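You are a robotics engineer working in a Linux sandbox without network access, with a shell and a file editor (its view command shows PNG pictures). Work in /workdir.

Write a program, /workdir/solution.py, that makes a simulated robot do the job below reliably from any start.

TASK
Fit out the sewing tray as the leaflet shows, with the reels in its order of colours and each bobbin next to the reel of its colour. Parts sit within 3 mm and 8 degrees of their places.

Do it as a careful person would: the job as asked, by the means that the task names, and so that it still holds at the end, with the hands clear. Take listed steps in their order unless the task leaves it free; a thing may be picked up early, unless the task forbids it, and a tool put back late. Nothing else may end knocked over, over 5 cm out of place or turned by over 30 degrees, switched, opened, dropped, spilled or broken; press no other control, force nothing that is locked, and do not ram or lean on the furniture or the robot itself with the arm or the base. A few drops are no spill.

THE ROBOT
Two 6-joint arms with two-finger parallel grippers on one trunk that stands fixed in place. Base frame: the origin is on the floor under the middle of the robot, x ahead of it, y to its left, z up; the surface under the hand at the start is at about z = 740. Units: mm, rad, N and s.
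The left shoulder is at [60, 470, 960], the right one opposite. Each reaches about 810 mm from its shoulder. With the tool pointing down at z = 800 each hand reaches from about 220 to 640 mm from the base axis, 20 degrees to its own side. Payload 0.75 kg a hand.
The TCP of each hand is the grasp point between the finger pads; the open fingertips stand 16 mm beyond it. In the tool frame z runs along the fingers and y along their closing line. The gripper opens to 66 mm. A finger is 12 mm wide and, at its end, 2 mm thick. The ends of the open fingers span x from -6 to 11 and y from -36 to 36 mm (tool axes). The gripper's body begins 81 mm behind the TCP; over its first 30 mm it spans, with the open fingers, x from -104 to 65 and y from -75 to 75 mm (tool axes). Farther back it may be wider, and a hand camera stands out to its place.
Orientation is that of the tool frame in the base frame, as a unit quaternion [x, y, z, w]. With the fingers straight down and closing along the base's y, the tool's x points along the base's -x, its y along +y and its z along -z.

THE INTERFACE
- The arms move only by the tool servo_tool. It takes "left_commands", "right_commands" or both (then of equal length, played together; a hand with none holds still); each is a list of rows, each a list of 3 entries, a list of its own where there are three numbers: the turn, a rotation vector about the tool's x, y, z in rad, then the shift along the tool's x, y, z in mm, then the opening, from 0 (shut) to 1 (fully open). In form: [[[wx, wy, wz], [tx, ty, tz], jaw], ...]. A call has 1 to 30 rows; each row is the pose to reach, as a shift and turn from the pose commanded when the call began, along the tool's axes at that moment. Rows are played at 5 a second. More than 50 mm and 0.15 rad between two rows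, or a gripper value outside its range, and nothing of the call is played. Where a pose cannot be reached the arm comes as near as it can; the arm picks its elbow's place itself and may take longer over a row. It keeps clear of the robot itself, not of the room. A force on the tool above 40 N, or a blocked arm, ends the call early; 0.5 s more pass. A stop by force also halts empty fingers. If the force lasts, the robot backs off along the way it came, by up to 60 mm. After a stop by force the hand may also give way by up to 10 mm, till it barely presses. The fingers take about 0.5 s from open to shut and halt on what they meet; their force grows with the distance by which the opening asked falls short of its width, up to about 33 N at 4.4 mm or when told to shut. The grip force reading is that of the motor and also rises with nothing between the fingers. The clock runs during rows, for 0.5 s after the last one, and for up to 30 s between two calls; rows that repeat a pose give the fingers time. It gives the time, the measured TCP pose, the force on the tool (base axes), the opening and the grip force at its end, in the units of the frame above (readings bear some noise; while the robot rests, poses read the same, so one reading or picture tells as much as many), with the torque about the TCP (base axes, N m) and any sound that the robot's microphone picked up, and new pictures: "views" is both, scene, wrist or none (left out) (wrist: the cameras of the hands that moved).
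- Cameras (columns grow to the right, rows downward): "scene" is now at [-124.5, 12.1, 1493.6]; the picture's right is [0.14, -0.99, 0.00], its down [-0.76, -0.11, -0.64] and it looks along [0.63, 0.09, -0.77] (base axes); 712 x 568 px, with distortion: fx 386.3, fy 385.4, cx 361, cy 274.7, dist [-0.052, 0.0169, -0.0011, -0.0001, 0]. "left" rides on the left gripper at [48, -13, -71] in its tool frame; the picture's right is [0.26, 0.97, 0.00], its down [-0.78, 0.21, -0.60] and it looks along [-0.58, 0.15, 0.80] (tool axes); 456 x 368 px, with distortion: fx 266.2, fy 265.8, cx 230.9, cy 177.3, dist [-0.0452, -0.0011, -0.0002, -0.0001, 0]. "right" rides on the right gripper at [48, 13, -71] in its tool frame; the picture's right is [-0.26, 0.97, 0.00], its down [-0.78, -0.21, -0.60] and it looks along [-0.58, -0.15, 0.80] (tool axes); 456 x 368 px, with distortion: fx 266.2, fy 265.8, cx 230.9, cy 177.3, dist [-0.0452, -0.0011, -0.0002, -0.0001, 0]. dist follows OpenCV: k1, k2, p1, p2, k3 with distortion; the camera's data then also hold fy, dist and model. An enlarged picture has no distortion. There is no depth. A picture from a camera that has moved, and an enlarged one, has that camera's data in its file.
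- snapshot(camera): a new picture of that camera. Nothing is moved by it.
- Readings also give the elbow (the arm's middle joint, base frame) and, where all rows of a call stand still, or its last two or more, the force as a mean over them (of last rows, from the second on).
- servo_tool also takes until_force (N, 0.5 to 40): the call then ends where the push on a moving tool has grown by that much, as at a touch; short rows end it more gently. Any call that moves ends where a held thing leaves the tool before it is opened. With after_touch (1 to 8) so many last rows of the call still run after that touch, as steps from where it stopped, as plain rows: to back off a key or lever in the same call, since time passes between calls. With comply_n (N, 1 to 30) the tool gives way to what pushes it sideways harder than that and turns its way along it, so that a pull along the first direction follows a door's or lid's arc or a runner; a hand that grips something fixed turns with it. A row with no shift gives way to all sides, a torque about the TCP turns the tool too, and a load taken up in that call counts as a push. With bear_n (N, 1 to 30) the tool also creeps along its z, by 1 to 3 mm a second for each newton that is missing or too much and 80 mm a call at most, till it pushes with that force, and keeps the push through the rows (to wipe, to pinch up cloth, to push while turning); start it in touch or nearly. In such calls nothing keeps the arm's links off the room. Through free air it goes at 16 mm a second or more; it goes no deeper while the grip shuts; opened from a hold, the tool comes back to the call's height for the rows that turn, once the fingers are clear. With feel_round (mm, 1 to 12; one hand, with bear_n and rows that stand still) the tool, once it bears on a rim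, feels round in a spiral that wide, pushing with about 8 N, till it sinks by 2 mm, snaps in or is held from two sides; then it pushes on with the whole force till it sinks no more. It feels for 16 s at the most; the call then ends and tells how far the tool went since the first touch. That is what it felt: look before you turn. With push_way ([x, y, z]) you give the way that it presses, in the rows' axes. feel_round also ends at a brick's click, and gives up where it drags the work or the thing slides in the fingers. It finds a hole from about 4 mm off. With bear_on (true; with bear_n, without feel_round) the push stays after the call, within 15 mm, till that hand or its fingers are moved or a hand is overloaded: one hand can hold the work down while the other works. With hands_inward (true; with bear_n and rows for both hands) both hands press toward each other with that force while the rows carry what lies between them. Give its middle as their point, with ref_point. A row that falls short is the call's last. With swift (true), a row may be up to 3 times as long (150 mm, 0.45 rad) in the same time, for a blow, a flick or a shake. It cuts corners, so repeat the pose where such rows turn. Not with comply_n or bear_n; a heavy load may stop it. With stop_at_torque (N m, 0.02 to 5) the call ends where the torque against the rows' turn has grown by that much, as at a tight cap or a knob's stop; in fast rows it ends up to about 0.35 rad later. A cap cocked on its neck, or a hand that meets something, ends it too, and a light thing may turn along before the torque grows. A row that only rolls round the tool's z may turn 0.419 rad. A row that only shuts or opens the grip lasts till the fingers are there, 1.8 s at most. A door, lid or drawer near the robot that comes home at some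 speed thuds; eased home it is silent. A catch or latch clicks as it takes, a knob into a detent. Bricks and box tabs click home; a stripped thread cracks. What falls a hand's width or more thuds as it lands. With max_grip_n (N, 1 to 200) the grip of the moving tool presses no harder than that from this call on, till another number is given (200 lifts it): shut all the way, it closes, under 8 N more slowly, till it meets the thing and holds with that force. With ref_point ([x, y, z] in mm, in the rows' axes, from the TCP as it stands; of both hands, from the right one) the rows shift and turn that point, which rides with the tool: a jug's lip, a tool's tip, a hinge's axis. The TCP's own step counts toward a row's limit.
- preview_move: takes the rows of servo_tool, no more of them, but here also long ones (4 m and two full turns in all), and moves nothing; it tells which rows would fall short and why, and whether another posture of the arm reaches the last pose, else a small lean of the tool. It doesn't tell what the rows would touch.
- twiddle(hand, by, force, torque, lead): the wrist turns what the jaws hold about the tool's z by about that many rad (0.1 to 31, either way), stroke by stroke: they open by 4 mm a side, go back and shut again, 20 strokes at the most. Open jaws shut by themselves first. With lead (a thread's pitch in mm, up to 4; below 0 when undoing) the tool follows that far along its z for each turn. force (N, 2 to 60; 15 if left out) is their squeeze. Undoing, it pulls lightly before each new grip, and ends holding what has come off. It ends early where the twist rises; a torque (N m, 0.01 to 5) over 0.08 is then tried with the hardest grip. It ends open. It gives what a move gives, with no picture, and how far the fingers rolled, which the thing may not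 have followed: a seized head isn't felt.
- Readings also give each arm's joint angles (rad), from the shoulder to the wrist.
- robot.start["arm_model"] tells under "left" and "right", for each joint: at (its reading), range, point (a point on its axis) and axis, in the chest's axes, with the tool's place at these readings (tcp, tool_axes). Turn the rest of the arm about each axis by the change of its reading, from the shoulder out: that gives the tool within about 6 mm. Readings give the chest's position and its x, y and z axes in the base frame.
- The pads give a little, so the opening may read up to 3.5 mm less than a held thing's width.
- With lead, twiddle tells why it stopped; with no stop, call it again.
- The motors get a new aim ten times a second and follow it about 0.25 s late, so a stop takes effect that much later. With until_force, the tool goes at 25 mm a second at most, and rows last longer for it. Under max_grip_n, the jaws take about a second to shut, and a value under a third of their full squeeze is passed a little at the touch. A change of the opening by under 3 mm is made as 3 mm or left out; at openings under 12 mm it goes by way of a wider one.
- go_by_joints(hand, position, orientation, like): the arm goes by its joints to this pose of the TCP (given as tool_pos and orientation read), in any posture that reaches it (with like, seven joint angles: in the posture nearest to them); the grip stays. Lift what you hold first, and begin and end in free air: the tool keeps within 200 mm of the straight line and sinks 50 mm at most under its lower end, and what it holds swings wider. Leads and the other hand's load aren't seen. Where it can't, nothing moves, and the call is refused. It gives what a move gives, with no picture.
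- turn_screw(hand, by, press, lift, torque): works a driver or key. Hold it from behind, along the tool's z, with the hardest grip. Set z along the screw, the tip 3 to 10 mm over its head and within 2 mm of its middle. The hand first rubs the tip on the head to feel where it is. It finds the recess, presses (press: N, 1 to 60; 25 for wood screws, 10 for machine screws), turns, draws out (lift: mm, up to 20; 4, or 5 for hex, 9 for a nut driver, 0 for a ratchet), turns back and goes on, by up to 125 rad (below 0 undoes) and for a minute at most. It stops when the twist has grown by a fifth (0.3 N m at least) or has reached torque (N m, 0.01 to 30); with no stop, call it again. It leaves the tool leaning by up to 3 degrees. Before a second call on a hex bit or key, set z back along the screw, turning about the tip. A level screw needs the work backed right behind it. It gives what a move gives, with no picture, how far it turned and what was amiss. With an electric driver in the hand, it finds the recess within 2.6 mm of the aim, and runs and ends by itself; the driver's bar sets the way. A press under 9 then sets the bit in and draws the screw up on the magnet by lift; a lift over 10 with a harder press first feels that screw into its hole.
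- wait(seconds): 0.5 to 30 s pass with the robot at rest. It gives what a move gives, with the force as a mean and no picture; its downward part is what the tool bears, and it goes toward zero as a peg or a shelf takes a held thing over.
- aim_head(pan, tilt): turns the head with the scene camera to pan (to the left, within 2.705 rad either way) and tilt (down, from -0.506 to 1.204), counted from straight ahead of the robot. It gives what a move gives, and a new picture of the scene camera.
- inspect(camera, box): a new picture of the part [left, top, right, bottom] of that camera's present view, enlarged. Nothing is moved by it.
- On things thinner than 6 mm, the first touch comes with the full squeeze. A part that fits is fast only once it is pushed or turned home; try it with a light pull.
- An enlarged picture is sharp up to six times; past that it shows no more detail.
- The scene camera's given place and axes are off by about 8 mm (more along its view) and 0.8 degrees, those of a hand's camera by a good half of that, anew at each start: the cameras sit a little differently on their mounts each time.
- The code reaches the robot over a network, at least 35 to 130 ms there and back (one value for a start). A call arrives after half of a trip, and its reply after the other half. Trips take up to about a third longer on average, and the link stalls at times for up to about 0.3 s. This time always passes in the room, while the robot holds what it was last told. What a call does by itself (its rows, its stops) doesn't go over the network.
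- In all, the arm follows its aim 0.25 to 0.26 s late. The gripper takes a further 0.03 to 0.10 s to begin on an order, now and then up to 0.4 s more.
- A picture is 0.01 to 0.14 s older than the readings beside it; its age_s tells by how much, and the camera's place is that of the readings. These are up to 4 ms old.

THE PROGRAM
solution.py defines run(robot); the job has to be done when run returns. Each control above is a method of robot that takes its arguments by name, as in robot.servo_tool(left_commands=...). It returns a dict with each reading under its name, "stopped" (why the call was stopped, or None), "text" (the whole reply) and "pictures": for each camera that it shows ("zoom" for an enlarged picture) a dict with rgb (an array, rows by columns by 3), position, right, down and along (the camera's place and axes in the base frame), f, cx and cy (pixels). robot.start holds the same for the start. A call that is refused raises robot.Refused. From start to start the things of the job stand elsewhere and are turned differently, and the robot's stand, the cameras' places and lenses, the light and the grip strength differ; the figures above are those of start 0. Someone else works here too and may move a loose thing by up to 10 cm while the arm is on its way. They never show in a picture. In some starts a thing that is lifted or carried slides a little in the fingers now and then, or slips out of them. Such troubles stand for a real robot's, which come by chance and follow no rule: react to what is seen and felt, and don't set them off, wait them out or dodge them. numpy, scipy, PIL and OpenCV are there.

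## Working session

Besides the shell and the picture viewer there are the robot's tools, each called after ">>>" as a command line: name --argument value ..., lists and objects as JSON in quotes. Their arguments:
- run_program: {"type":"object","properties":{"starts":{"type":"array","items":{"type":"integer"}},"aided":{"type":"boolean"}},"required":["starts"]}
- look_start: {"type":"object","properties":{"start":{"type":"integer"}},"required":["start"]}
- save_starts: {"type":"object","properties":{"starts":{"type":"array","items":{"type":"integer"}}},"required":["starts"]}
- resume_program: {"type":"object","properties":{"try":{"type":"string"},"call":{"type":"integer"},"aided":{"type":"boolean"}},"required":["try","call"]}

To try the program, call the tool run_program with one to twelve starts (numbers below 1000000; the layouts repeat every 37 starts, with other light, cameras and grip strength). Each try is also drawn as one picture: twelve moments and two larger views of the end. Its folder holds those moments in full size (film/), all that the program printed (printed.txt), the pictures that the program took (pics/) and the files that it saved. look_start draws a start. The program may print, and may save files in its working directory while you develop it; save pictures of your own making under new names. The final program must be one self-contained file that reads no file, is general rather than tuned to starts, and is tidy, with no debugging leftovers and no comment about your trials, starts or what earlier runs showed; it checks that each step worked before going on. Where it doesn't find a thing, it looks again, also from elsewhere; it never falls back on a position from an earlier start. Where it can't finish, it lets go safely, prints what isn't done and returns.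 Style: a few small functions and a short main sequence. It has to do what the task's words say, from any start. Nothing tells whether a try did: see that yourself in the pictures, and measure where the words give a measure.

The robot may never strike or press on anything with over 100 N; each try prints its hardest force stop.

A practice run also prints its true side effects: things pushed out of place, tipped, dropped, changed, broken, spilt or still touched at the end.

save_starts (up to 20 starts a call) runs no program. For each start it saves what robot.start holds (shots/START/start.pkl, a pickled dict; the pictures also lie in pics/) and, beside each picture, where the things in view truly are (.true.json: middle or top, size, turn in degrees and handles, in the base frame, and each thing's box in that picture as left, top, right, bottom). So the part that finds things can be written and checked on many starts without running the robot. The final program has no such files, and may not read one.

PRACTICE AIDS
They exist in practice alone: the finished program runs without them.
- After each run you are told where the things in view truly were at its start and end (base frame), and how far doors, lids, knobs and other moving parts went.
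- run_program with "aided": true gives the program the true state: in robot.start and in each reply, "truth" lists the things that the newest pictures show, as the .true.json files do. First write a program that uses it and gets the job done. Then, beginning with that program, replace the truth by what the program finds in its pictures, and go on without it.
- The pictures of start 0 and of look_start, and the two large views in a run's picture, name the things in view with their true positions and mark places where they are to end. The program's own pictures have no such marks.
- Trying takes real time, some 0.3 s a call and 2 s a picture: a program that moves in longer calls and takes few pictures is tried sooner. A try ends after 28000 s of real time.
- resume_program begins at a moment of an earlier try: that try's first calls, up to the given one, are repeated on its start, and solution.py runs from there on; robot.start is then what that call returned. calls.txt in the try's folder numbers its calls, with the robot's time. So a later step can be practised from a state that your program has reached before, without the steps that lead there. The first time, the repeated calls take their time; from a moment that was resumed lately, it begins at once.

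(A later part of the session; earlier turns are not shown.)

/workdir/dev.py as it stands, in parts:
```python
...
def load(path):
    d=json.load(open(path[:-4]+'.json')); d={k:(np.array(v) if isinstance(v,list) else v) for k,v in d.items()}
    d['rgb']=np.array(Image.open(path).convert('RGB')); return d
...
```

>>> run_program --starts '[47,49,50,52,54,56,57,59,60,61,62,63]' --aided true

```text
start 47: the program ran to its end; ended at 1415 s after 762 calls; force stops 0; side effects: none; picture: runs/029_start47/film.png
truly, at the start (base frame, mm): sewing tray middle [527.0, -26.0, 761.0], turned -93.0 degrees; long divider middle [373.0, 81.0, 757.0], turned -88.0 degrees; short divider middle [293.0, 78.0, 757.0], turned -88.0 degrees; short divider middle [333.0, 80.0, 757.0], turned -88.0 degrees; bobbin rail middle [331.0, 417.0, 761.0], turned -78.0 degrees; cotton reel middle [496.0, 346.0, 761.0], turned 146.0 degrees; wound bobbin middle [443.0, 171.0, 746.0], turned -29.0 degrees; cotton reel middle [605.0, 201.0, 761.0], turned -68.0 degrees; wound bobbin middle [597.0, 385.0, 746.0], turned -16.0 degrees; cotton reel middle [597.0, 437.0, 761.0], turned -150.0 degrees; wound bobbin middle [446.0, 220.0, 746.0], turned 18.0 degrees; cotton reel middle [566.0, 289.0, 761.0], turned -60.0 degrees; wound bobbin middle [504.0, 196.0, 746.0], turned 13.0 degrees; cotton reel middle [671.0, 328.0, 761.0], turned -75.0 degrees; wound bobbin middle [298.0, 226.0, 746.0], turned -26.0 degrees; pincushion middle [390.0, -280.0, 765.0], turned -22.0 degrees
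truly, at the end (base frame, mm): sewing tray middle [530.0, -24.0, 761.0], turned -93.0 degrees; long divider middle [530.0, -24.0, 760.0], turned -93.0 degrees; short divider middle [526.0, -111.0, 760.0], turned 177.0 degrees; short divider middle [529.0, -51.0, 760.0], turned 177.0 degrees; bobbin rail middle [503.0, 38.0, 769.0], turned 87.0 degrees; cotton reel middle [563.0, 34.0, 769.0], turned 90.0 degrees; wound bobbin middle [502.0, 38.0, 786.0], turned 60.0 degrees; cotton reel middle [562.0, 0.0, 769.0], turned -168.0 degrees; wound bobbin middle [501.0, 4.0, 786.0], turned -65.0 degrees; cotton reel middle [560.0, -34.0, 769.0], turned -167.0 degrees; wound bobbin middle [499.0, -29.0, 786.0], turned 60.0 degrees
Not done: nothing

start 49: the program ran to its end; ended at 1620 s after 846 calls; force stops 0; side effects: none; picture: runs/029_start49/film.png
truly, at the start (base frame, mm): sewing tray middle [567.0, -158.0, 761.0], turned -87.0 degrees; long divider middle [418.0, -98.0, 757.0], turned -109.0 degrees; short divider middle [342.0, -72.0, 757.0], turned -109.0 degrees; short divider middle [380.0, -85.0, 757.0], turned -109.0 degrees; bobbin rail middle [465.0, 368.0, 761.0], turned 15.0 degrees; cotton reel middle [501.0, 241.0, 761.0], turned 94.0 degrees; wound bobbin middle [363.0, 173.0, 746.0], turned 68.0 degrees; cotton reel middle [636.0, 76.0, 761.0], turned 75.0 degrees; wound bobbin middle [462.0, 190.0, 746.0], turned 6.0 degrees; cotton reel middle [584.0, 266.0, 761.0], turned -21.0 degrees; wound bobbin middle [564.0, 53.0, 746.0], turned -58.0 degrees; cotton reel middle [569.0, 102.0, 761.0], turned 109.0 degrees; wound bobbin middle [483.0, 102.0, 746.0], turned 91.0 degrees; cotton reel middle [567.0, 187.0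, 761.0], turned 1.0 degrees; wound bobbin middle [323.0, 144.0, 746.0], turned -84.0 degrees; pincushion middle [683.0, -139.0, 765.0], turned 172.0 degrees
truly, at the end (base frame, mm): sewing tray middle [563.0, -158.0, 761.0], turned -88.0 degrees; long divider middle [563.0, -158.0, 760.0], turned -88.0 degrees; short divider middle [566.0, -245.0, 760.0], turned 2.0 degrees; short divider middle [564.0, -185.0, 760.0], turned -178.0 degrees; bobbin rail middle [531.0, -99.0, 769.0], turned -89.0 degrees; cotton reel middle [589.0, -29.0, 769.0], turned 21.0 degrees; wound bobbin middle [528.0, -31.0, 786.0], turned 130.0 degrees; cotton reel middle [590.0, -62.0, 769.0], turned -58.0 degrees; wound bobbin middle [529.0, -65.0, 786.0], turned 40.0 degrees; cotton reel middle [591.0, -97.0, 769.0], turned -152.0 degrees; wound bobbin middle [530.0, -99.0, 786.0], turned -40.0 degrees; cotton reel middle [591.0, -131.0, 769.0], turned 80.0 degrees; cotton reel middle [593.0, -165.0, 769.0], turned -101.0 degrees; pincushion middle [594.0, -215.0, 773.0], turned -178.0 degrees; ribbon roll middle [534.0, -216.0, 769.0], turned 72.0 degrees; tool block middle [536.0, -275.0, 773.0], turned -88.0 degrees
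canister: it is not where it should be
Not done: nothing

start 50: the program ran to its end; ended at 1560 s after 845 calls; force stops 0; side effects: none; picture: runs/029_start50/film.png
truly, at the start (base frame, mm): sewing tray middle [563.0, 37.0, 761.0], turned -90.0 degrees; long divider middle [430.0, 50.0, 757.0], turned -90.0 degrees; short divider middle [350.0, 50.0, 757.0], turned -90.0 degrees; short divider middle [390.0, 50.0, 757.0], turned -90.0 degrees; bobbin rail middle [371.0, 300.0, 761.0], turned -87.0 degrees; cotton reel middle [538.0, 420.0, 761.0], turned 55.0 degrees; wound bobbin middle [546.0, 355.0, 746.0], turned 6.0 degrees; cotton reel middle [672.0, 245.0, 761.0], turned 25.0 degrees; wound bobbin middle [568.0, 472.0, 746.0], turned -176.0 degrees; cotton reel middle [685.0, 457.0, 761.0], turned 76.0 degrees; wound bobbin middle [481.0, 345.0, 746.0], turned 104.0 degrees; cotton reel middle [611.0, 271.0, 761.0], turned -45.0 degrees; wound bobbin middle [558.0, 270.0, 746.0], turned 76.0 degrees; cotton reel middle [619.0, 352.0, 761.0], turned 23.0 degrees; wound bobbin middle [506.0, 276.0, 746.0], turned -124.0 degrees; pincushion middle [684.0, 90.0, 765.0], turned -10.0 degrees
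truly, at the end (base frame, mm): sewing tray middle [570.0, 30.0, 761.0], turned -89.0 degrees; long divider middle [571.0, 30.0, 760.0], turned -89.0 degrees; short divider middle [572.0, -57.0, 760.0], turned -179.0 degrees; short divider middle [571.0, 2.0, 760.0], turned -179.0 degrees; bobbin rail middle [539.0, 90.0, 769.0], turned 91.0 degrees; cotton reel middle [599.0, 57.0, 769.0], turned -59.0 degrees; wound bobbin middle [539.0, 56.0, 786.0], turned 32.0 degrees; cotton reel middle [601.0, 22.0, 769.0], turned 23.0 degrees; wound bobbin middle [539.0, 22.0, 786.0], turned -94.0 degrees; pincushion middle [601.0, -26.0, 773.0], turned -89.0 degrees; button canister middle [603.0, -87.0, 772.0], turned -144.0 degrees; ribbon roll middle [541.0, -28.0, 769.0], turned 58.0 degrees; tool block middle [543.0, -87.0, 773.0], turned -89.0 degrees; brass thimble middle [531.0, -74.0, 795.0], turned -143.0 degrees; needle case middle [554.0, -97.0, 789.0], turned 137.0 degrees
short divider: a pose is out of reach
block: it slipped out of the fingers
Not done: nothing

start 52: the program ran to its end; ended at 1225 s after 644 calls; force stops 0; side effects: none; picture: runs/029_start52/film.png
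truly, at the start (base frame, mm): sewing tray middle [515.0, 50.0, 761.0], turned -90.0 degrees; long divider middle [351.0, 12.0, 757.0], turned -83.0 degrees; short divider middle [272.0, 3.0, 757.0], turned -83.0 degrees; short divider middle [312.0, 7.0, 757.0], turned -83.0 degrees; bobbin rail middle [304.0, 408.0, 761.0], turned 84.0 degrees; cotton reel middle [669.0, 353.0, 761.0], turned -129.0 degrees; wound bobbin middle [411.0, 299.0, 746.0], turned -83.0 degrees; cotton reel middle [619.0, 228.0, 761.0], turned 112.0 degrees; wound bobbin middle [617.0, 423.0, 746.0], turned -149.0 degrees; cotton reel middle [680.0, 296.0, 761.0], turned -5.0 degrees; wound bobbin middle [477.0, 292.0, 746.0], turned 3.0 degrees; cotton reel middle [400.0, 242.0, 761.0], turned 94.0 degrees; wound bobbin middle [552.0, 264.0, 746.0], turned -37.0 degrees; cotton reel middle [556.0, 324.0, 761.0], turned 5.0 degrees; wound bobbin middle [501.0, 437.0, 746.0], turned -97.0 degrees; pincushion middle [676.0, -311.0, 765.0], turned -119.0 degrees
truly, at the end (base frame, mm): sewing tray middle [514.0, 52.0, 761.0], turned -90.0 degrees; long divider middle [514.0, 52.0, 760.0], turned -90.0 degrees; short divider middle [514.0, -36.0, 760.0], turned -180.0 degrees; short divider middle [514.0, 24.0, 760.0], turned 0.0 degrees; bobbin rail middle [484.0, 112.0, 769.0], turned -90.0 degrees; wound bobbin middle [484.0, 180.0, 786.0], turned 82.0 degrees; wound bobbin middle [484.0, 146.0, 786.0], turned 180.0 degrees; wound bobbin middle [484.0, 112.0, 786.0], turned -132.0 degrees; cotton reel middle [545.0, 78.0, 769.0], turned -56.0 degrees; wound bobbin middle [484.0, 78.0, 786.0], turned 8.0 degrees; cotton reel middle [545.0, 44.0, 769.0], turned -11.0 degrees;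 wound bobbin middle [485.0, 44.0, 786.0], turned 97.0 degrees
Not done: nothing

start 54: the program ran to its end; ended at 1443 s after 711 calls; force stops 0; side effects: none; picture: runs/029_start54/film.png
truly, at the start (base frame, mm): sewing tray middle [560.0, 87.0, 761.0], turned -100.0 degrees; long divider middle [400.0, 96.0, 757.0], turned -104.0 degrees; short divider middle [322.0, 116.0, 757.0], turned -104.0 degrees; short divider middle [361.0, 106.0, 757.0], turned -104.0 degrees; bobbin rail middle [379.0, 480.0, 761.0], turned -73.0 degrees; cotton reel middle [620.0, 474.0, 761.0], turned 101.0 degrees; wound bobbin middle [394.0, 324.0, 746.0], turned -1.0 degrees; cotton reel middle [693.0, 197.0, 761.0], turned 146.0 degrees; wound bobbin middle [528.0, 514.0, 746.0], turned -136.0 degrees; cotton reel middle [581.0, 564.0, 761.0], turned -119.0 degrees; wound bobbin middle [649.0, 325.0, 746.0], turned 12.0 degrees; cotton reel middle [551.0, 345.0, 761.0], turned 150.0 degrees; wound bobbin middle [414.0, 281.0, 746.0], turned 56.0 degrees; cotton reel middle [607.0, 381.0, 761.0], turned -175.0 degrees; wound bobbin middle [516.0, 432.0, 746.0], turned -98.0 degrees; pincushion middle [363.0, -149.0, 765.0], turned -23.0 degrees
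truly, at the end (base frame, mm): sewing tray middle [561.0, 87.0, 761.0], turned -100.0 degrees; long divider middle [561.0, 87.0, 760.0], turned -100.0 degrees; short divider middle [546.0, 1.0, 760.0], turned 170.0 degrees; short divider middle [556.0, 60.0, 760.0], turned -10.0 degrees; bobbin rail middle [542.0, 151.0, 769.0], turned 80.0 degrees; cotton reel middle [600.0, 140.0, 769.0], turned 100.0 degrees; cotton reel middle [595.0, 107.0, 769.0], turned 35.0 degrees; wound bobbin middle [535.0, 118.0, 786.0], turned -164.0 degrees; cotton reel middle [589.0, 74.0, 769.0], turned 86.0 degrees; wound bobbin middle [529.0, 85.0, 786.0], turned 178.0 degrees; pincushion middle [580.0, 26.0, 773.0], turned -115.0 degrees; button canister middle [570.0, -35.0, 772.0], turned 7.0 degrees; ribbon roll middle [521.0, 36.0, 769.0], turned 175.0 degrees; tool block middle [511.0, -22.0, 773.0], turned -100.0 degrees; brass thimble middle [501.0, -9.0, 795.0], turned 166.0 degrees; needle case middle [520.0, -35.0, 789.0], turned -84.0 degrees
Not done: nothing

start 56: the program ran to its end; ended at 1302 s after 692 calls; force stops 0; side effects: none; picture: runs/029_start56/film.png
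truly, at the start (base frame, mm): sewing tray middle [527.0, 18.0, 761.0], turned -90.0 degrees; long divider middle [374.0, -34.0, 757.0], turned -110.0 degrees; short divider middle [299.0, -6.0, 757.0], turned -110.0 degrees; short divider middle [336.0, -20.0, 757.0], turned -110.0 degrees; bobbin rail middle [329.0, 203.0, 761.0], turned -116.0 degrees; cotton reel middle [587.0, 241.0, 761.0], turned 124.0 degrees; wound bobbin middle [495.0, 241.0, 746.0], turned 144.0 degrees; cotton reel middle [646.0, 197.0, 761.0], turned -162.0 degrees; wound bobbin middle [377.0, 398.0, 746.0], turned -8.0 degrees; cotton reel middle [457.0, 339.0, 761.0], turned -68.0 degrees; wound bobbin middle [536.0, 247.0, 746.0], turned 6.0 degrees; cotton reel middle [513.0, 301.0, 761.0], turned 96.0 degrees; wound bobbin middle [406.0, 175.0, 746.0], turned -132.0 degrees; cotton reel middle [602.0, 308.0, 761.0], turned 11.0 degrees; wound bobbin middle [432.0, 236.0, 746.0], turned 94.0 degrees; pincushion middle [365.0, -299.0, 765.0], turned -93.0 degrees
truly, at the end (base frame, mm): sewing tray middle [528.0, 17.0, 761.0], turned -91.0 degrees; long divider middle [528.0, 18.0, 760.0], turned -91.0 degrees; short divider middle [527.0, -70.0, 760.0], turned 179.0 degrees; short divider middle [528.0, -10.0, 760.0], turned -1.0 degrees; bobbin rail middle [499.0, 78.0, 769.0], turned 89.0 degrees; cotton reel middle [559.0, 77.0, 769.0], turned -38.0 degrees; wound bobbin middle [499.0, 78.0, 786.0], turned 50.0 degrees; cotton reel middle [559.0, 44.0, 769.0], turned -41.0 degrees; wound bobbin middle [499.0, 44.0, 786.0], turned -12.0 degrees; cotton reel middle [558.0, 9.0, 769.0], turned -95.0 degrees; wound bobbin middle [498.0, 11.0, 786.0], turned -42.0 degrees
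Not done: nothing

start 57: the program ran to its end; ended at 1755 s after 797 calls; force stops 0; side effects: none; picture: runs/029_start57/film.png
truly, at the start (base frame, mm): sewing tray middle [491.0, 23.0, 761.0], turned -89.0 degrees; long divider middle [388.0, 43.0, 757.0], turned -90.0 degrees; short divider middle [308.0, 42.0, 757.0], turned -90.0 degrees; short divider middle [348.0, 42.0, 757.0], turned -90.0 degrees; bobbin rail middle [320.0, 357.0, 761.0], turned -106.0 degrees; cotton reel middle [638.0, 391.0, 761.0], turned -61.0 degrees; wound bobbin middle [540.0, 277.0, 746.0], turned -170.0 degrees; cotton reel middle [617.0, 78.0, 761.0], turned 176.0 degrees; wound bobbin middle [489.0, 352.0, 746.0], turned -109.0 degrees; cotton reel middle [704.0, 408.0, 761.0], turned -159.0 degrees; wound bobbin middle [323.0, 225.0, 746.0], turned -20.0 degrees; cotton reel middle [599.0, 187.0, 761.0], turned -56.0 degrees; wound bobbin middle [487.0, 225.0, 746.0], turned 53.0 degrees; cotton reel middle [697.0, 258.0, 761.0], turned 113.0 degrees; wound bobbin middle [425.0, 327.0, 746.0], turned 82.0 degrees; pincushion middle [583.0, -294.0, 765.0], turned 123.0 degrees
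truly, at the end (base frame, mm): sewing tray middle [492.0, 23.0, 761.0], turned -89.0 degrees; long divider middle [492.0, 23.0, 760.0], turned -89.0 degrees; short divider middle [494.0, -64.0, 760.0], turned -179.0 degrees; short divider middle [492.0, -5.0, 760.0], turned -179.0 degrees; bobbin rail middle [461.0, 83.0, 769.0], turned 90.0 degrees; cotton reel middle [520.0, 151.0, 769.0], turned -166.0 degrees; cotton reel middle [521.0, 117.0, 769.0], turned 102.0 degrees; cotton reel middle [521.0, 84.0, 769.0], turned 126.0 degrees; wound bobbin middle [461.0, 82.0, 786.0], turned -168.0 degrees; cotton reel middle [521.0, 49.0, 769.0], turned -132.0 degrees; wound bobbin middle [462.0, 49.0, 786.0], turned -51.0 degrees; cotton reel middle [523.0, 15.0, 769.0], turned 24.0 degrees; wound bobbin middle [461.0, 15.0, 786.0], turned -67.0 degrees; tool block middle [465.0, -95.0, 773.0], turned -89.0 degrees
red reel: no grip reaches it
red reel: no grip reaches it
red reel: no grip reaches it
yellow reel: it is not where it should be
Not done: nothing

start 59: the program ran to its end; ended at 1423 s after 755 calls; force stops 0; side effects: none; picture: runs/029_start59/film.png
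truly, at the start (base frame, mm): sewing tray middle [527.0, -80.0, 761.0], turned -91.0 degrees; long divider middle [418.0, -9.0, 757.0], turned -87.0 degrees; short divider middle [338.0, -12.0, 757.0], turned -87.0 degrees; short divider middle [378.0, -11.0, 757.0], turned -87.0 degrees; bobbin rail middle [342.0, 188.0, 761.0], turned 82.0 degrees; cotton reel middle [495.0, 310.0, 761.0], turned -73.0 degrees; wound bobbin middle [499.0, 115.0, 746.0], turned -167.0 degrees; cotton reel middle [593.0, 124.0, 761.0], turned 159.0 degrees; wound bobbin middle [525.0, 373.0, 746.0], turned -121.0 degrees; cotton reel middle [660.0, 353.0, 761.0], turned -95.0 degrees; wound bobbin middle [421.0, 220.0, 746.0], turned -70.0 degrees; cotton reel middle [681.0, 182.0, 761.0], turned -118.0 degrees; wound bobbin middle [615.0, 176.0, 746.0], turned 120.0 degrees; cotton reel middle [643.0, 252.0, 761.0], turned 178.0 degrees; wound bobbin middle [537.0, 189.0, 746.0], turned 145.0 degrees; pincushion middle [454.0, -326.0, 765.0], turned -133.0 degrees
truly, at the end (base frame, mm): sewing tray middle [524.0, -78.0, 761.0], turned -90.0 degrees; long divider middle [524.0, -78.0, 760.0], turned -90.0 degrees; short divider middle [524.0, -165.0, 760.0], turned 180.0 degrees; short divider middle [524.0, -105.0, 760.0], turned 180.0 degrees; bobbin rail middle [495.0, -17.0, 769.0], turned -90.0 degrees; cotton reel middle [555.0, -18.0, 769.0], turned -112.0 degrees; wound bobbin middle [494.0, -17.0, 786.0], turned -23.0 degrees; cotton reel middle [555.0, -52.0, 769.0], turned 137.0 degrees; wound bobbin middle [495.0, -51.0, 786.0], turned 46.0 degrees; cotton reel middle [555.0, -86.0, 769.0], turned 177.0 degrees; wound bobbin middle [495.0, -85.0, 786.0],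 turned 160.0 degrees; pincushion middle [554.0, -135.0, 773.0], turned 149.0 degrees; button canister middle [553.0, -195.0, 772.0], turned -78.0 degrees; tool block middle [494.0, -194.0, 773.0], turned -90.0 degrees; brass thimble middle [482.0, -181.0, 795.0], turned -128.0 degrees
Not done: nothing

start 60: the program ran to its end; ended at 1505 s after 780 calls; force stops 0; side effects: none; picture: runs/029_start60/film.png
truly, at the start (base frame, mm): sewing tray middle [570.0, -115.0, 761.0], turned -84.0 degrees; long divider middle [438.0, -120.0, 757.0], turned -80.0 degrees; short divider middle [359.0, -134.0, 757.0], turned -80.0 degrees; short divider middle [399.0, -127.0, 757.0], turned -80.0 degrees; bobbin rail middle [347.0, 121.0, 761.0], turned -124.0 degrees; cotton reel middle [667.0, 168.0, 761.0], turned 69.0 degrees; wound bobbin middle [481.0, 130.0, 746.0], turned 125.0 degrees; cotton reel middle [620.0, 113.0, 761.0], turned 33.0 degrees; wound bobbin middle [473.0, 284.0, 746.0], turned 34.0 degrees; cotton reel middle [575.0, 412.0, 761.0], turned 27.0 degrees; wound bobbin middle [431.0, 110.0, 746.0], turned 73.0 degrees; cotton reel middle [573.0, 185.0, 761.0], turned 101.0 degrees; wound bobbin middle [567.0, 138.0, 746.0], turned -146.0 degrees; cotton reel middle [557.0, 266.0, 761.0], turned -57.0 degrees; wound bobbin middle [448.0, 240.0, 746.0], turned 69.0 degrees; pincushion middle [537.0, -582.0, 765.0], turned 63.0 degrees
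truly, at the end (base frame, mm): sewing tray middle [571.0, -115.0, 761.0], turned -84.0 degrees; long divider middle [571.0, -114.0, 760.0], turned -84.0 degrees; short divider middle [580.0, -201.0, 760.0], turned 6.0 degrees; short divider middle [574.0, -141.0, 760.0], turned -174.0 degrees; bobbin rail middle [535.0, -58.0, 769.0], turned -84.0 degrees; wound bobbin middle [541.0, -125.0, 786.0], turned 75.0 degrees; pincushion middle [607.0, -169.0, 773.0], turned 66.0 degrees; button canister middle [613.0, -227.0, 772.0], turned -174.0 degrees; ribbon roll middle [547.0, -174.0, 769.0], turned 17.0 degrees; tool block middle [553.0, -234.0, 773.0], turned -84.0 degrees; brass thimble middle [539.0, -223.0, 795.0], turned 94.0 degrees; needle case middle [564.0, -244.0, 789.0], turned 101.0 degrees
Not done: nothing

start 61: the program ran to its end; ended at 1436 s after 738 calls; force stops 0; side effects: none; picture: runs/029_start61/film.png
truly, at the start (base frame, mm): sewing tray middle [558.0, 8.0, 761.0], turned -91.0 degrees; long divider middle [408.0, -91.0, 757.0], turned -91.0 degrees; short divider middle [328.0, -89.0, 757.0], turned -91.0 degrees; short divider middle [368.0, -90.0, 757.0], turned -91.0 degrees; bobbin rail middle [283.0, 228.0, 761.0], turned -93.0 degrees; cotton reel middle [670.0, 380.0, 761.0], turned 124.0 degrees; wound bobbin middle [381.0, 268.0, 746.0], turned 88.0 degrees; cotton reel middle [504.0, 200.0, 761.0], turned -30.0 degrees; wound bobbin middle [406.0, 353.0, 746.0], turned -110.0 degrees; cotton reel middle [577.0, 462.0, 761.0], turned 60.0 degrees; wound bobbin middle [490.0, 329.0, 746.0], turned 121.0 degrees; cotton reel middle [426.0, 152.0, 761.0], turned 130.0 degrees; wound bobbin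 middle [379.0, 224.0, 746.0], turned -38.0 degrees; cotton reel middle [534.0, 281.0, 761.0], turned -26.0 degrees; wound bobbin middle [447.0, 330.0, 746.0], turned -98.0 degrees; pincushion middle [637.0, -363.0, 765.0], turned 29.0 degrees
truly, at the end (base frame, mm): sewing tray middle [560.0, 9.0, 761.0], turned -91.0 degrees; long divider middle [559.0, 10.0, 760.0], turned -91.0 degrees; short divider middle [558.0, -78.0, 760.0], turned -1.0 degrees; short divider middle [559.0, -18.0, 760.0], turned 179.0 degrees; bobbin rail middle [531.0, 71.0, 769.0], turned 89.0 degrees; cotton reel middle [590.0, 69.0, 769.0], turned 59.0 degrees; wound bobbin middle [530.0, 71.0, 786.0], turned 150.0 degrees; cotton reel middle [590.0, 36.0, 769.0], turned 114.0 degrees; wound bobbin middle [530.0, 37.0, 786.0], turned -160.0 degrees; cotton reel middle [590.0, 2.0, 769.0], turned -177.0 degrees; wound bobbin middle [529.0, 3.0, 786.0], turned -54.0 degrees
pincushion: it slipped out of the fingers
Not done: nothing

start 62: the program ran to its end; ended at 1465 s after 769 calls; force stops 0; side effects: none; picture: runs/029_start62/film.png
truly, at the start (base frame, mm): sewing tray middle [523.0, 95.0, 761.0], turned -86.0 degrees; long divider middle [380.0, 174.0, 757.0], turned -89.0 degrees; short divider middle [300.0, 173.0, 757.0], turned -89.0 degrees; short divider middle [340.0, 174.0, 757.0], turned -89.0 degrees; bobbin rail middle [312.0, 374.0, 761.0], turned 104.0 degrees; cotton reel middle [629.0, 478.0, 761.0], turned -38.0 degrees; wound bobbin middle [414.0, 281.0, 746.0], turned -71.0 degrees; cotton reel middle [591.0, 358.0, 761.0], turned 135.0 degrees; wound bobbin middle [514.0, 464.0, 746.0], turned 101.0 degrees; cotton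 reel middle [553.0, 516.0, 761.0], turned 31.0 degrees; wound bobbin middle [543.0, 332.0, 746.0], turned 98.0 degrees; cotton reel middle [565.0, 284.0, 761.0], turned 88.0 degrees; wound bobbin middle [495.0, 359.0, 746.0], turned -79.0 degrees; cotton reel middle [559.0, 426.0, 761.0], turned -10.0 degrees; wound bobbin middle [463.0, 408.0, 746.0], turned -32.0 degrees; pincushion middle [533.0, -217.0, 765.0], turned 60.0 degrees
truly, at the end (base frame, mm): sewing tray middle [523.0, 95.0, 761.0], turned -86.0 degrees; long divider middle [523.0, 95.0, 760.0], turned -86.0 degrees; short divider middle [530.0, 8.0, 760.0], turned -176.0 degrees; short divider middle [525.0, 68.0, 760.0], turned -176.0 degrees; bobbin rail middle [490.0, 152.0, 769.0], turned -86.0 degrees; cotton reel middle [544.0, 225.0, 769.0], turned -153.0 degrees; cotton reel middle [547.0, 191.0, 769.0], turned 95.0 degrees; wound bobbin middle [490.0, 152.0, 786.0], turned 73.0 degrees; wound bobbin middle [492.0, 119.0, 786.0], turned -59.0 degrees; cotton reel middle [554.0, 89.0, 769.0], turned -34.0 degrees; wound bobbin middle [495.0, 85.0, 786.0], turned 17.0 degrees; pincushion middle [557.0, 41.0, 773.0], turned 94.0 degrees; button canister middle [563.0, -20.0, 772.0], turned -176.0 degrees; ribbon roll middle [499.0, 36.0, 769.0], turned -108.0 degrees; tool block middle [502.0, -23.0, 773.0], turned -86.0 degrees
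pincushion: it is not where it should be
Not done: nothing

start 63: the program ran to its end; ended at 1484 s after 753 calls; force stops 0; side effects: none; picture: runs/029_start63/film.png
truly, at the start (base frame, mm): sewing tray middle [558.0, -33.0, 761.0], turned -91.0 degrees; long divider middle [404.0, 3.0, 757.0], turned -98.0 degrees; short divider middle [325.0, 14.0, 757.0], turned -98.0 degrees; short divider middle [364.0, 8.0, 757.0], turned -98.0 degrees; bobbin rail middle [332.0, 269.0, 761.0], turned -94.0 degrees; cotton reel middle [488.0, 207.0, 761.0], turned 94.0 degrees; wound bobbin middle [334.0, 147.0, 746.0], turned -110.0 degrees; cotton reel middle [616.0, 185.0, 761.0], turned 22.0 degrees; wound bobbin middle [549.0, 314.0, 746.0], turned -64.0 degrees; cotton reel middle [691.0, 344.0, 761.0], turned 151.0 degrees; wound bobbin middle [478.0, 168.0, 746.0], turned 91.0 degrees; cotton reel middle [563.0, 203.0, 761.0], turned 117.0 degrees; wound bobbin middle [458.0, 96.0, 746.0], turned 32.0 degrees; cotton reel middle [619.0, 282.0, 761.0], turned 71.0 degrees; wound bobbin middle [422.0, 180.0, 746.0], turned -64.0 degrees; pincushion middle [470.0, -297.0, 765.0], turned 82.0 degrees
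truly, at the end (base frame, mm): sewing tray middle [560.0, -29.0, 761.0], turned -92.0 degrees; long divider middle [560.0, -29.0, 760.0], turned -92.0 degrees; short divider middle [558.0, -116.0, 760.0], turned 178.0 degrees; short divider middle [559.0, -57.0, 760.0], turned 178.0 degrees; bobbin rail middle [531.0, 32.0, 769.0], turned 88.0 degrees; cotton reel middle [592.0, 30.0, 769.0], turned 105.0 degrees; wound bobbin middle [531.0, 32.0, 786.0], turned 120.0 degrees; cotton reel middle [590.0, -4.0, 769.0], turned 11.0 degrees; wound bobbin middle [530.0, -2.0, 786.0], turned 61.0 degrees; cotton reel middle [590.0, -38.0, 769.0], turned 10.0 degrees; wound bobbin middle [530.0, -36.0, 786.0], turned -155.0 degrees; tool block middle [527.0, -145.0, 773.0], turned -92.0 degrees
Not done: nothing
```

```bash
cd /workdir; for d in runs/029_start*/; do echo "== $d $(grep -h CHECK $d/trace.txt | cut -c1-300)"; grep -h "TROUBLE\|SOUND\|STOPPED" $d/trace.txt | cut -c1-160 | head -8; done
```

```text
== runs/029_start47/ [762 1998s] CHECK worst 1.9 purple bobbin:-1.4,-0.7,-0.4 t0 y0; pincushion:-0.9,-1.0,0.2 t0 y0; ribbon:-1.8,-0.1,0.3 t0 y0; block:-0.7,-0.9,1.8 t0 y0; thimble:unseen; needle case:unseen
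== runs/029_start49/ [846 2195s] CHECK worst 1.7 canister:-1.3,1.0,0.3 t0 y0; block:unseen; thimble:unseen; needle case:unseen
[658 1777s] TROUBLE it is not where it should be
== runs/029_start50/ [845 2174s] CHECK worst 2.5 red reel:0.5,1.2,0.6 t0 y0; block:-1.0,1.0,1.7 t0 y0; thimble:-2.2,1.2,1.5 t0 y0; needle case:-1.8,0.8,-3.3 t0 y0
[169 491s] TROUBLE a pose is out of reach
[708 1860s] STOPPED servo_tool stopped in row 14 (right hand): the held thing left the tool; the commanded pose is now the measured one | clock: 1320.8 left_too
[708 1860s] TROUBLE the arm stopped: stopped in row 14 (right hand): the held thing left the tool; the commanded pose is now the measured one
[708 1860s] TROUBLE it slipped out of the fingers
== runs/029_start52/ [644 1757s] CHECK worst 1.0 canister:unseen; ribbon:unseen; block:unseen; thimble:unseen; needle case:unseen
== runs/029_start54/ [711 1962s] CHECK worst 1.5 yellow reel:1.0,-0.8,0.6 t0 y0; red bobbin:0.0,1.3,-0.4 t0 y0; block:-1.5,-0.3,1.8 t0 y0; thimble:-0.5,-0.4,1.5 t0 y0; needle case:-1.2,-0.2,-3.3 t0 y0
== runs/029_start56/ [692 1873s] CHECK worst 2.0 green reel:-1.5,0.5,0.6 t0 y0; red bobbin:-0.5,-1.2,-0.4 t0 y0; purple bobbin:-1.5,0.1,-0.4 t0 y0; pincushion:-1.0,1.0,0.2 t0 y0; canister:-1.0,1.0,0.3 t0 y0; ribbon:-2.0,-0.0,0.3 t0 y0; block:unseen; thimble:unseen; needle case:unseen
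== runs/029_start57/ [797 2429s] CHECK worst 1.4 canister:-1.0,-1.0,0.3 t0 y0; ribbon:-1.0,-1.0,0.3 t0 y0; block:unseen; thimble:unseen; needle case:unseen
[159 532s] TROUBLE no grip reaches it
[183 756s] TROUBLE no grip reaches it
[264 1150s] TROUBLE no grip reaches it
[298 1262s] TROUBLE it is not where it should be
== runs/029_start59/ [755 1981s] CHECK worst 5.9 blue reel:-1.0,1.0,0.6 t0 y0; rail:-1.0,1.0,0.1 t0 y0; green bobbin:-1.0,1.0,-0.4 t0 y0; purple bobbin:-1.0,1.0,-0.4 t0 y0; ribbon:-5.5,2.0,0.3 t0 y0; block:unseen; thimble:unseen; needle case:unseen
== runs/029_start60/ [780 2022s] CHECK worst 1.8 short divider:-1.3,0.3,0.6 t0 y0; green reel:-0.9,1.0,0.6 t0 y0; blue bobbin:-1.6,0.8,-0.4 t0 y0; green bobbin:-1.3,-0.3,-0.4 t0 y0; purple bobbin:-1.2,-0.9,-0.4 t0 y0; canister:-1.7,0.1,0.3 t0 y0; ribbon:-1.3,-0.0,0.3 t0 y0; block:-1.0,-0.3,1.8 t0 y0; thimble:-1.4,-1.1,1
== runs/029_start61/ [738 1968s] CHECK worst 2.0 long divider:-1.0,-1.0,0.6 t0 y0; green reel:-1.5,-0.5,0.6 t0 y0; purple reel:-1.5,0.1,0.6 t0 y0; rail:-1.5,-0.1,0.1 t0 y0; blue bobbin:-1.5,-0.7,-0.4 t0 y0; yellow bobbin:-1.5,-1.1,-0.4 t0 y0; green bobbin:-1.5,-0.5,-0.4 t0 y0; purple bobbin:-1.5,-0.9,-0.4 t0 y0; pincush
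[589 1604s] STOPPED servo_tool stopped in row 13 (right hand): the held thing left the tool; the commanded pose is now the measured one | clock: 1151.8 left_too
[589 1604s] TROUBLE the arm stopped: stopped in row 13 (right hand): the held thing left the tool; the commanded pose is now the measured one
[589 1604s] TROUBLE it slipped out of the fingers
== runs/029_start62/ [769 2058s] CHECK worst 2.0 rail:0.8,1.1,0.1 t0 y0; blue bobbin:-0.2,1.5,-0.4 t0 y0; yellow bobbin:0.8,1.1,-0.4 t0 y0; purple bobbin:0.0,1.4,-0.4 t0 y0; canister:0.0,1.9,0.3 t0 y0; ribbon:-0.3,1.9,0.3 t0 y0; block:-1.3,0.8,1.8 t0 y0; thimble:-1.1,0.6,1.5 t0 y0; needle case:unseen
[437 1198s] TROUBLE it is not where it should be
== runs/029_start63/ [753 2055s] CHECK worst 1.7 red reel:-0.1,-1.5,0.6 t0 y0; red bobbin:0.0,-1.5,-0.4 t0 y0; ribbon:-1.5,0.9,0.3 t0 y0; block:unseen; thimble:unseen; needle case:unseen
```

View /workdir/runs/029_start50/film.png

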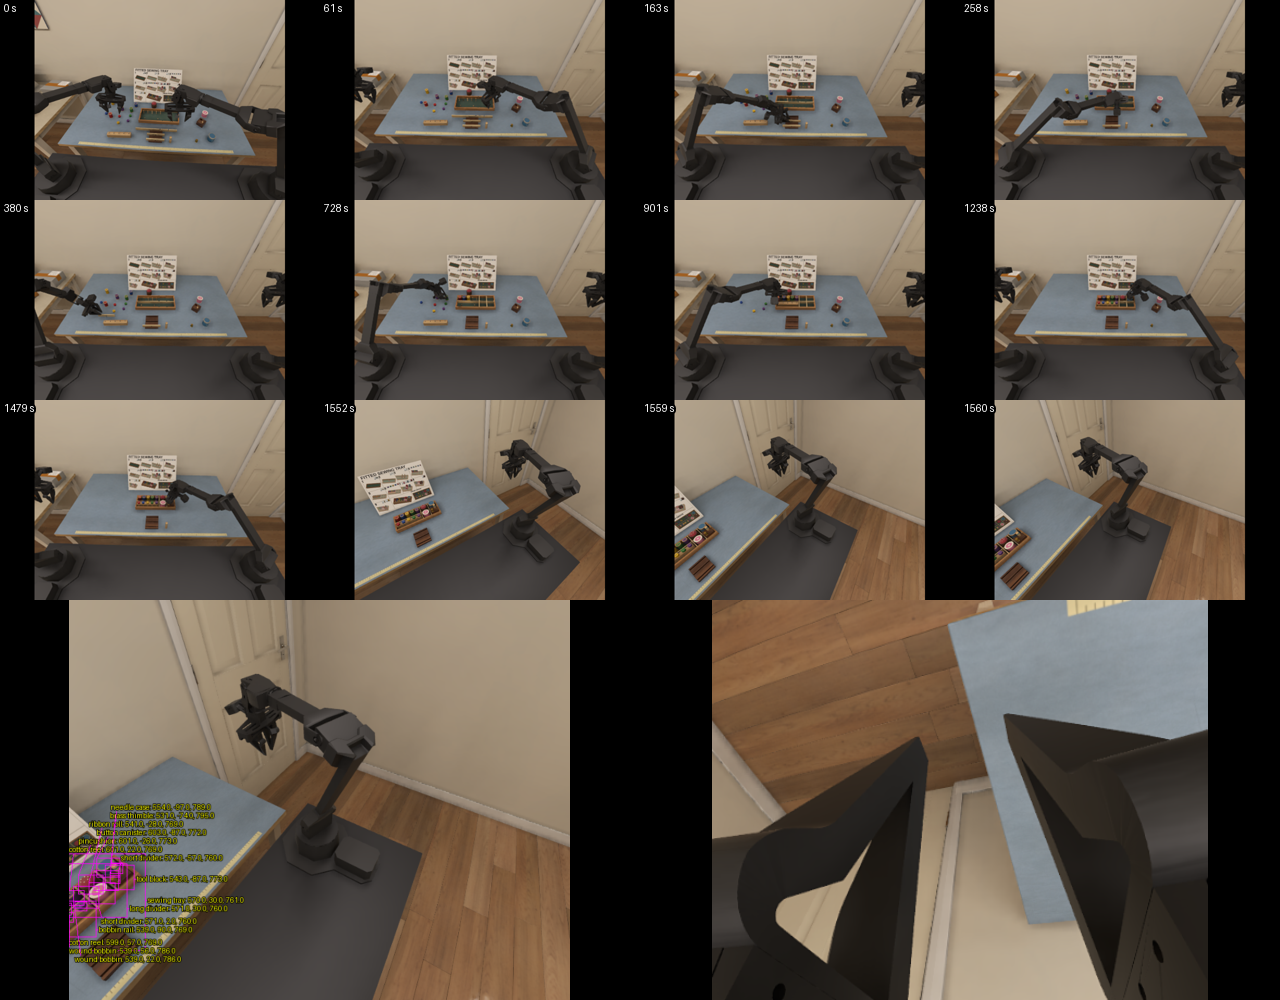

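```bash
cd /workdir && grep -n "PLAN\|RELEASED\|UPDATE\|moved" runs/029_start59/trace.txt | tail -22 | cut -c1-330; echo; grep -n "PLAN\|TROUBLE\|moved\|PULL" runs/029_start57/trace.txt | sed -n 3,22p | cut -c1-220
```

```text
521:[484 1304s]     RELEASED yellow bobbin -0.0 0.0 0.0 | 0 0 -0 True
522:[484 1305s] PLAN green bobbin left tilt -30 cost 0.4 grip [-0.   -0.   10.44] from [612.36 193.37 740.  ] 
551:[514 1400s]     RELEASED green bobbin -0.0 -0.0 0.0 | 0 -0 -0 True
552:[514 1401s] PLAN purple bobbin left tilt -40 cost 0.1 grip [-0.   -0.   10.58] from [535.87 205.49 740.  ] 
582:[540 1477s]     RELEASED purple bobbin -0.0 0.0 0.0 | -0 -0 0 True
583:[540 1477s] PLAN pincushion right tilt 10 cost 0.2 grip [ 0.   -0.   33.48] from [ 463.03 -310.99  740.  ] 
609:[566 1548s]     RELEASED pincushion 0.5 1.3 0.0 | -0 -0 -2 True
610:[566 1549s] PLAN canister right tilt -10 cost 0.1 grip [-0.    0.   39.48] from [ 547.23 -348.21  740.  ] 
640:[595 1636s]     RELEASED canister -0.4 0.4 -0.0 | -0 -0 0 True
641:[595 1637s] PLAN ribbon right tilt -10 cost 0.2 grip [-0.   -0.   35.48] from [ 339.86 -326.8   740.  ] 
667:[621 1704s]     RELEASED ribbon -0.4 0.5 -0.0 | 0 0 -0 True
668:[621 1705s] PLAN block right tilt 35 cost 1.2 grip [ 0.   -0.   34.04] from [659.17 -74.49 740.  ] VIA [ 365. -180.]
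696:[648 1761s]     RELEASED block 0.0 0.9 0.0 | 0 -0 3 False
697:[648 1761s] PLAN block right tilt -40 cost 0.0 grip [-0.   -0.   34.08] from [ 364.98 -180.93  740.  ] 
726:[673 1820s]     RELEASED block -0.8 0.7 0.0 | 0 -0 5 True
727:[673 1821s] PLAN thimble right tilt 0 cost 0.4 grip [ 0.  -0.  11.7] from [365.29 -89.74 740.  ] 
757:[699 1875s]     RELEASED thimble 0.0 -0.0 -0.0 | -0 -0 -0 True
758:[699 1875s] PLAN needle case right tilt 0 cost 0.1 grip [-0.   0.  49.7] from [ 553.37 -483.77  740.  ] 
788:[727 1932s]     RELEASED needle case -0.0 0.0 -0.0 | 0 -0 0 True
790:[736 1950s] UPDATE lond:p0.22 rair:p0.42 shod:p0.06 shod:p-0.02 blob:p0.77 pinp:p0.48 canc:p0.56 ribr:p0.37 neec:p0.27 redr:p0.52 blur:p0.37 yelr:p0.50 grer:p0.42 purr:p0.42 thit:p0.69 redb:p0.66 blub:p0.61 yelb:p0.69 greb:p0.60 purb:p0.64
791:[736 1950s]    moved tray 528.9 -62.2 740.0 | 0 -0 -1560 -> 525.7 -59.9 740.0 | 0 -0 -1553 
792:[736 1950s]    moved rack 378.5 1.1 740.0 | 0 -0 -1522 -> 374.2 2.8 740.0 | 0 -0 -1513 

6:[16 94s]    moved red reel 0.0 0.0 0.0 | 0 0 0 -> 606.0 -319.2 753.4 | -998 1330 998 
7:[16 94s]    moved blue bobbin 0.0 0.0 0.0 | 0 0 0 -> 631.6 90.7 750.1 | 1202 1214 -1202 
10:[23 143s]    moved tray 502.9 24.3 740.0 | -0 0 -1550 -> 502.0 17.3 740.0 | -0 0 -1550 
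11:[23 143s]    moved rack 359.7 43.2 740.0 | -0 0 -1566 -> 358.5 36.1 740.0 | -0 0 -1567 
12:[23 143s]    moved red reel 606.0 -319.2 753.4 | -998 1330 998 -> 609.9 -326.6 753.4 | -1205 1212 1205 
13:[23 143s]    moved rail 331.9 354.5 740.0 | -0 0 1284 -> 330.5 350.9 740.0 | -0 0 1284 
14:[23 143s]    moved blue bobbin 631.6 90.7 750.1 | 1202 1214 -1202 -> 632.4 69.1 740.0 | -0 -0 0 
15:[23 143s]    moved yellow bobbin 334.4 222.4 740.0 | 0 -0 -0 -> 333.1 218.8 740.0 | -0 -0 0 
22:[41 212s] PLAN long divider left tilt -10 cost 0.2 grip [ 0.   -0.   17.48] from [398.6  37.  745. ] 
66:[86 324s] PLAN short divider right tilt -20 cost 0.2 grip [19.    0.   19.07] from [359.31  36.59 745.  ] 
102:[124 430s] PLAN short divider right tilt -10 cost 0.1 grip [19.    0.   18.48] from [321.37  37.18 745.  ] 
138:[159 532s] TROUBLE no grip reaches it
141:[169 573s]    moved tray 502.0 17.3 740.0 | -0 0 -1550 -> 503.1 20.3 740.0 | 0 0 -1551 
142:[169 573s]    moved rack 359.9 37.1 740.0 | -0 0 -1567 -> 361.4 39.5 740.0 | -0 0 -1566 
143:[169 573s]    moved red reel 609.9 -326.6 753.4 | -1205 1212 1205 -> 0.0 0.0 0.0 | 0 0 0 LOST
144:[169 573s]    moved rail 330.5 350.9 740.0 | -0 0 1284 -> 332.2 354.5 740.0 | -0 0 1284 
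145:[169 573s]    moved blue bobbin 632.0 69.6 740.0 | -0 -0 -0 -> 633.8 87.5 750.1 | 1023 1317 -1023 
148:[176 652s]    moved tray 503.1 20.3 740.0 | 0 0 -1551 -> 502.6 23.8 740.0 | -0 0 -1550 
149:[176 652s]    moved rack 361.4 39.5 740.0 | -0 0 -1566 -> 361.1 43.0 740.0 | -0 0 -1567 
150:[176 652s]    moved red reel 0.0 0.0 0.0 | 0 0 0 -> 607.1 -319.8 753.4 | -1012 1323 1012 
```

```bash
cd /workdir && sed -n 641,727p runs/029_start59/trace.txt | cut -c1-210 | grep -v "reach " | awk 'NR>=12' | head -70; python3 - <<'E'
import pickle
s=pickle.load(open('runs/029_start59/endtruth.pkl','rb'))
print([ (t['name'],t['centre'],t.get('size')) for t in s if 'ribbon' in t['name'] or 'tray' in t['name']][:30:3])
E
```

```text
[612 1680s]     LAND ribbon h 39.1 err -0.6 -0.2 39.0 | -3 -2 -3 F [1 1 1] 
[612 1680s]     ATTEMPT ribbon [0. 0.]
[615 1690s]   look 239 r corr 0.1 -0.1 0.4 | -0 -1 1 trat:0.46 racr:0.85 lond:0.63 shod:0.92 shod:0.90 grer:0.85 purr:0.74 rair:0.42 purb:0.32 pinp:0.82
[615 1691s]   held 0.80 -0.2 -0.2 0.3 | -3 1 -0
[615 1691s]     LAND ribbon h 1.1 err 0.0 0.3 1.1 | 6 0 3 F [-1 -1  2] 
[617 1695s]   look 240 r corr -0.1 -0.2 -0.1 | 0 -0 0 trat:0.46 racr:0.85 lond:0.63 shod:0.93 shod:0.89 grer:0.76 purr:0.74 rair:0.44 purb:0.32 pinp:0.82
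[617 1695s]   held 0.81 -0.2 -0.1 0.3 | -3 0 -0
[617 1695s]     LAND ribbon h 0.4 err 0.1 0.4 0.4 | 6 -1 2 F [0 0 1] 
[617 1695s]     RESULT ribbon True 
[619 1699s]   look 241 r corr 0.1 0.1 -0.0 | -0 -0 0 trat:0.41 racr:0.86 lond:0.66 shod:0.86 shod:0.86 grer:1.00 purr:0.74 rair:0.51 greb:0.41 purb:0.38 pinp:0.79 ribr:0.76
[621 1704s]   look 242 r corr 0.1 -0.2 -0.2 | 1 0 -0 trat:0.56 racr:0.89 lond:0.58 shod:0.78 shod:0.81 grer:0.91 purr:0.84 rair:0.54 blub:0.92 yelb:0.71 greb:0.72 purb:0.55 pinp:0.83 ribr:0.80 blob:1.00
[621 1704s]     RELEASED ribbon -0.4 0.5 -0.0 | 0 0 -0 True
[621 1705s] PLAN block right tilt 35 cost 1.2 grip [ 0.   -0.   34.04] from [659.17 -74.49 740.  ] VIA [ 365. -180.]
[624 1713s]   look 243 r corr 0.3 0.0 -0.5 | 0 1 -1 trat:1.00 blob:0.98
[626 1717s]   look 244 r corr 0.1 0.0 -0.1 | 1 -0 -0 blob:0.97
[629 1721s]   look 245 r corr -0.1 -0.0 -0.1 | 1 -0 -1 blob:0.95
[631 1724s]   look 246 r corr 0.1 0.0 0.1 | 0 -0 -0 blob:0.93
[633 1726s]   look 247 r corr 0.1 -0.1 0.1 | 0 -0 -0 blob:0.94
[635 1730s]   held 0.78 -0.0 -0.0 -0.1 | 1 1 -0
[637 1739s]   look 248 r corr 0.8 -0.6 -0.3 | 1 1 -1 trat:0.71 shod:1.00 grer:0.93 rair:0.91 yelb:0.59 greb:0.84 purb:0.93 pinp:0.74
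[637 1739s]   held 0.84 0.0 -0.0 -0.0 | 1 2 0
[637 1739s]     LAND block h 85.0 err 0.8 0.6 84.8 | -13 -6 7 F [ 2  4 -2] 
[640 1747s]   look 249 r corr 0.2 0.4 0.2 | 2 2 -3 trat:0.87 shod:0.99 pinp:0.63 canc:0.78 ribr:0.78 thit:0.70
[640 1747s]   held 0.78 -0.0 -0.0 -0.0 | 1 1 -0
[640 1747s]     LAND block h 12.1 err 0.0 0.4 12.1 | 1 0 -2 F [1 1 1] 
[640 1747s]     ATTEMPT block [0. 0.]
[642 1752s]   look 250 r corr 0.0 -0.0 -0.0 | 1 -1 1 trat:0.86 shod:0.96 pinp:0.20 canc:0.78 ribr:0.70 thit:0.68
[642 1752s]   held 0.83 0.0 -0.0 -0.1 | 0 -1 -1
[642 1752s]     LAND block h 3.6 err -0.1 0.4 3.6 | -2 -0 5 F [0 2 1] 
[644 1755s]   look 251 r corr -0.0 0.0 0.1 | 1 -0 -1 trat:0.89 shod:0.96 pinp:0.51 canc:0.71 ribr:0.65 thit:0.73
[644 1755s]   held 0.90 0.0 0.0 -0.1 | -0 -2 -2
[644 1755s]     LAND block h 0.5 err 0.3 0.9 0.5 | 1 -1 5 F [-2 -3  6] 
[644 1755s]     RESULT block True 
[646 1758s]   look 252 r corr -0.1 0.1 0.5 | 2 0 -1 trat:0.92 shod:0.96 pinp:0.65 canc:0.60 ribr:0.73 blob:0.93 thit:0.85
[648 1761s]   look 253 r corr 0.0 -0.3 0.3 | 1 0 -1 trat:0.87 racr:0.95 lond:0.86 shod:0.97 canc:0.87 ribr:0.87 blob:0.99 thit:0.89
[648 1761s]     RELEASED block 0.0 0.9 0.0 | 0 -0 3 False
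[648 1761s] PLAN block right tilt -40 cost 0.0 grip [-0.   -0.   34.08] from [ 364.98 -180.93  740.  ] 
[651 1769s]   look 254 r corr -0.6 -0.5 -0.1 | 3 -1 -1 trat:0.83 racr:0.97 lond:1.00 canc:0.73 blob:1.00 thit:0.71
[653 1771s]   look 255 r corr 0.0 -0.1 0.4 | 2 -0 -0 trat:0.97 blob:1.00 thit:0.71
[655 1774s]   look 256 r corr 0.1 -0.2 -0.1 | 1 1 1 trat:1.00 blob:1.00 thit:0.70
[657 1776s]   look 257 r corr 0.0 0.0 -0.0 | 0 0 0 trat:1.00 blob:0.96 thit:0.79
[659 1781s]   held 0.95 -0.1 0.1 0.1 | -2 0 -3
[661 1787s]   look 258 r corr -0.1 -0.2 0.0 | 3 -0 -1 trat:0.90 lond:1.00 shod:0.89 shod:0.97 yelr:0.76 grer:0.96 purr:0.86 rair:0.28 yelb:0.54 greb:0.70 pinp:0.93 canc:0.96 thit:0.67
[661 1788s]   held 0.94 -0.1 0.1 0.2 | -1 -1 -3
[661 1788s]     LAND block h 75.0 err 1.3 0.7 74.9 | 5 -3 -5 F [ 3  5 -2] 
[663 1793s]   look 259 r corr -0.0 -0.1 -0.1 | -0 -1 -0 trat:0.80 lond:1.00 shod:0.97 shod:0.85 grer:0.70 purr:0.93 rair:0.72 greb:0.57 purb:0.56 pinp:0.87 canc:0.84 ribr:0.85
[663 1793s]   held 0.93 -0.1 0.0 0.2 | -0 -1 -2
[663 1793s]     LAND block h 40.3 err 0.1 0.6 40.2 | 5 -4 -3 F [1 1 1] 
[663 1793s]     ATTEMPT block [0. 0.]
[665 1800s]   look 260 r corr -0.1 -0.0 0.1 | -0 -0 -0 trat:0.76 lond:0.96 shod:0.91 shod:0.85 grer:0.58 purr:0.90 rair:0.89 purb:0.39 pinp:0.85 canc:0.73 ribr:0.89
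[665 1800s]   held 0.84 -0.1 0.0 0.1 | -0 -1 -2
[665 1800s]     LAND block h 27.7 err -0.2 0.6 27.7 | -0 2 0 F [1 0 1] 
[667 1804s]   look 261 r corr 0.0 -0.1 0.1 | -1 -0 1 trat:0.64 lond:0.93 shod:0.94 shod:0.81 purr:0.98 rair:0.55 purb:0.41 pinp:0.86 canc:0.72 ribr:0.96
[667 1804s]   held 0.85 -0.0 0.0 0.2 | 0 -1 -2
[667 1804s]     LAND block h 18.2 err 0.3 -0.2 18.1 | -3 -2 0 F [0 0 2] 
[669 1809s]   look 262 r corr 0.1 0.2 0.1 | 2 -1 -2 trat:0.55 lond:0.92 shod:1.00 shod:0.89 rair:0.37 purb:0.75 pinp:0.83 canc:0.59 ribr:0.82
[669 1809s]   held 0.78 -0.1 -0.1 0.2 | -1 -0 -0
[669 1809s]     LAND block h 0.6 err -0.8 0.4 0.6 | 1 2 6 F [-4 -2  4] 
[669 1809s]     RESULT block True 
[671 1815s]   look 263 r corr 0.1 0.0 0.1 | -0 -0 1 trat:0.55 lond:0.74 shod:0.87 shod:0.86 rair:0.18 purb:0.50 pinp:0.83 canc:0.58 ribr:0.03 blob:0.86
[673 1820s]   look 264 r corr -0.3 -0.1 -0.2 | 2 1 -1 trat:0.85 lond:0.93 shod:0.90 shod:0.69 blur:0.70 yelr:0.62 grer:0.89 purr:0.85 rair:0.32 yelb:0.67 pinp:0.90 canc:0.80 ribr:0.04 blob:0.97 thit:0.68
[673 1820s]     RELEASED block -0.8 0.7 0.0 | 0 -0 5 True
[673 1821s] PLAN thimble right tilt 0 cost 0.4 grip [ 0.  -0.  11.7] from [365.29 -89.74 740.  ] 
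[('sewing tray', [524.0, -78.0, 761.0], [308.0, 133.0, 42.0]), ('sewing tray', [524.0, -78.0, 761.0], [308.0, 133.0, 42.0]), ('sewing tray', [524.0, -78.0, 761.0], [308.0, 133.0, 42.0]), ('sewing tray', [524.0, -78.0, 761.0], [308.0, 133.0, 42.0]), ('sewing tray', [524.0, -78.0, 761.0], [308.0, 133.0, 42.0]), ('ribbon roll', [496.0, -130.0, 769.0], [46.0, 46.0, 42.0]), ('sewing tray', [524.0, -78.0, 761.0], [308.0, 133.0, 42.0]), ('ribbon roll', [496.0, -130.0, 769.0], [46.0, 46.0, 42.0]), ('sewing tray', [524.0, -78.0, 761.0], [308.0, 133.0, 42.0])]
```

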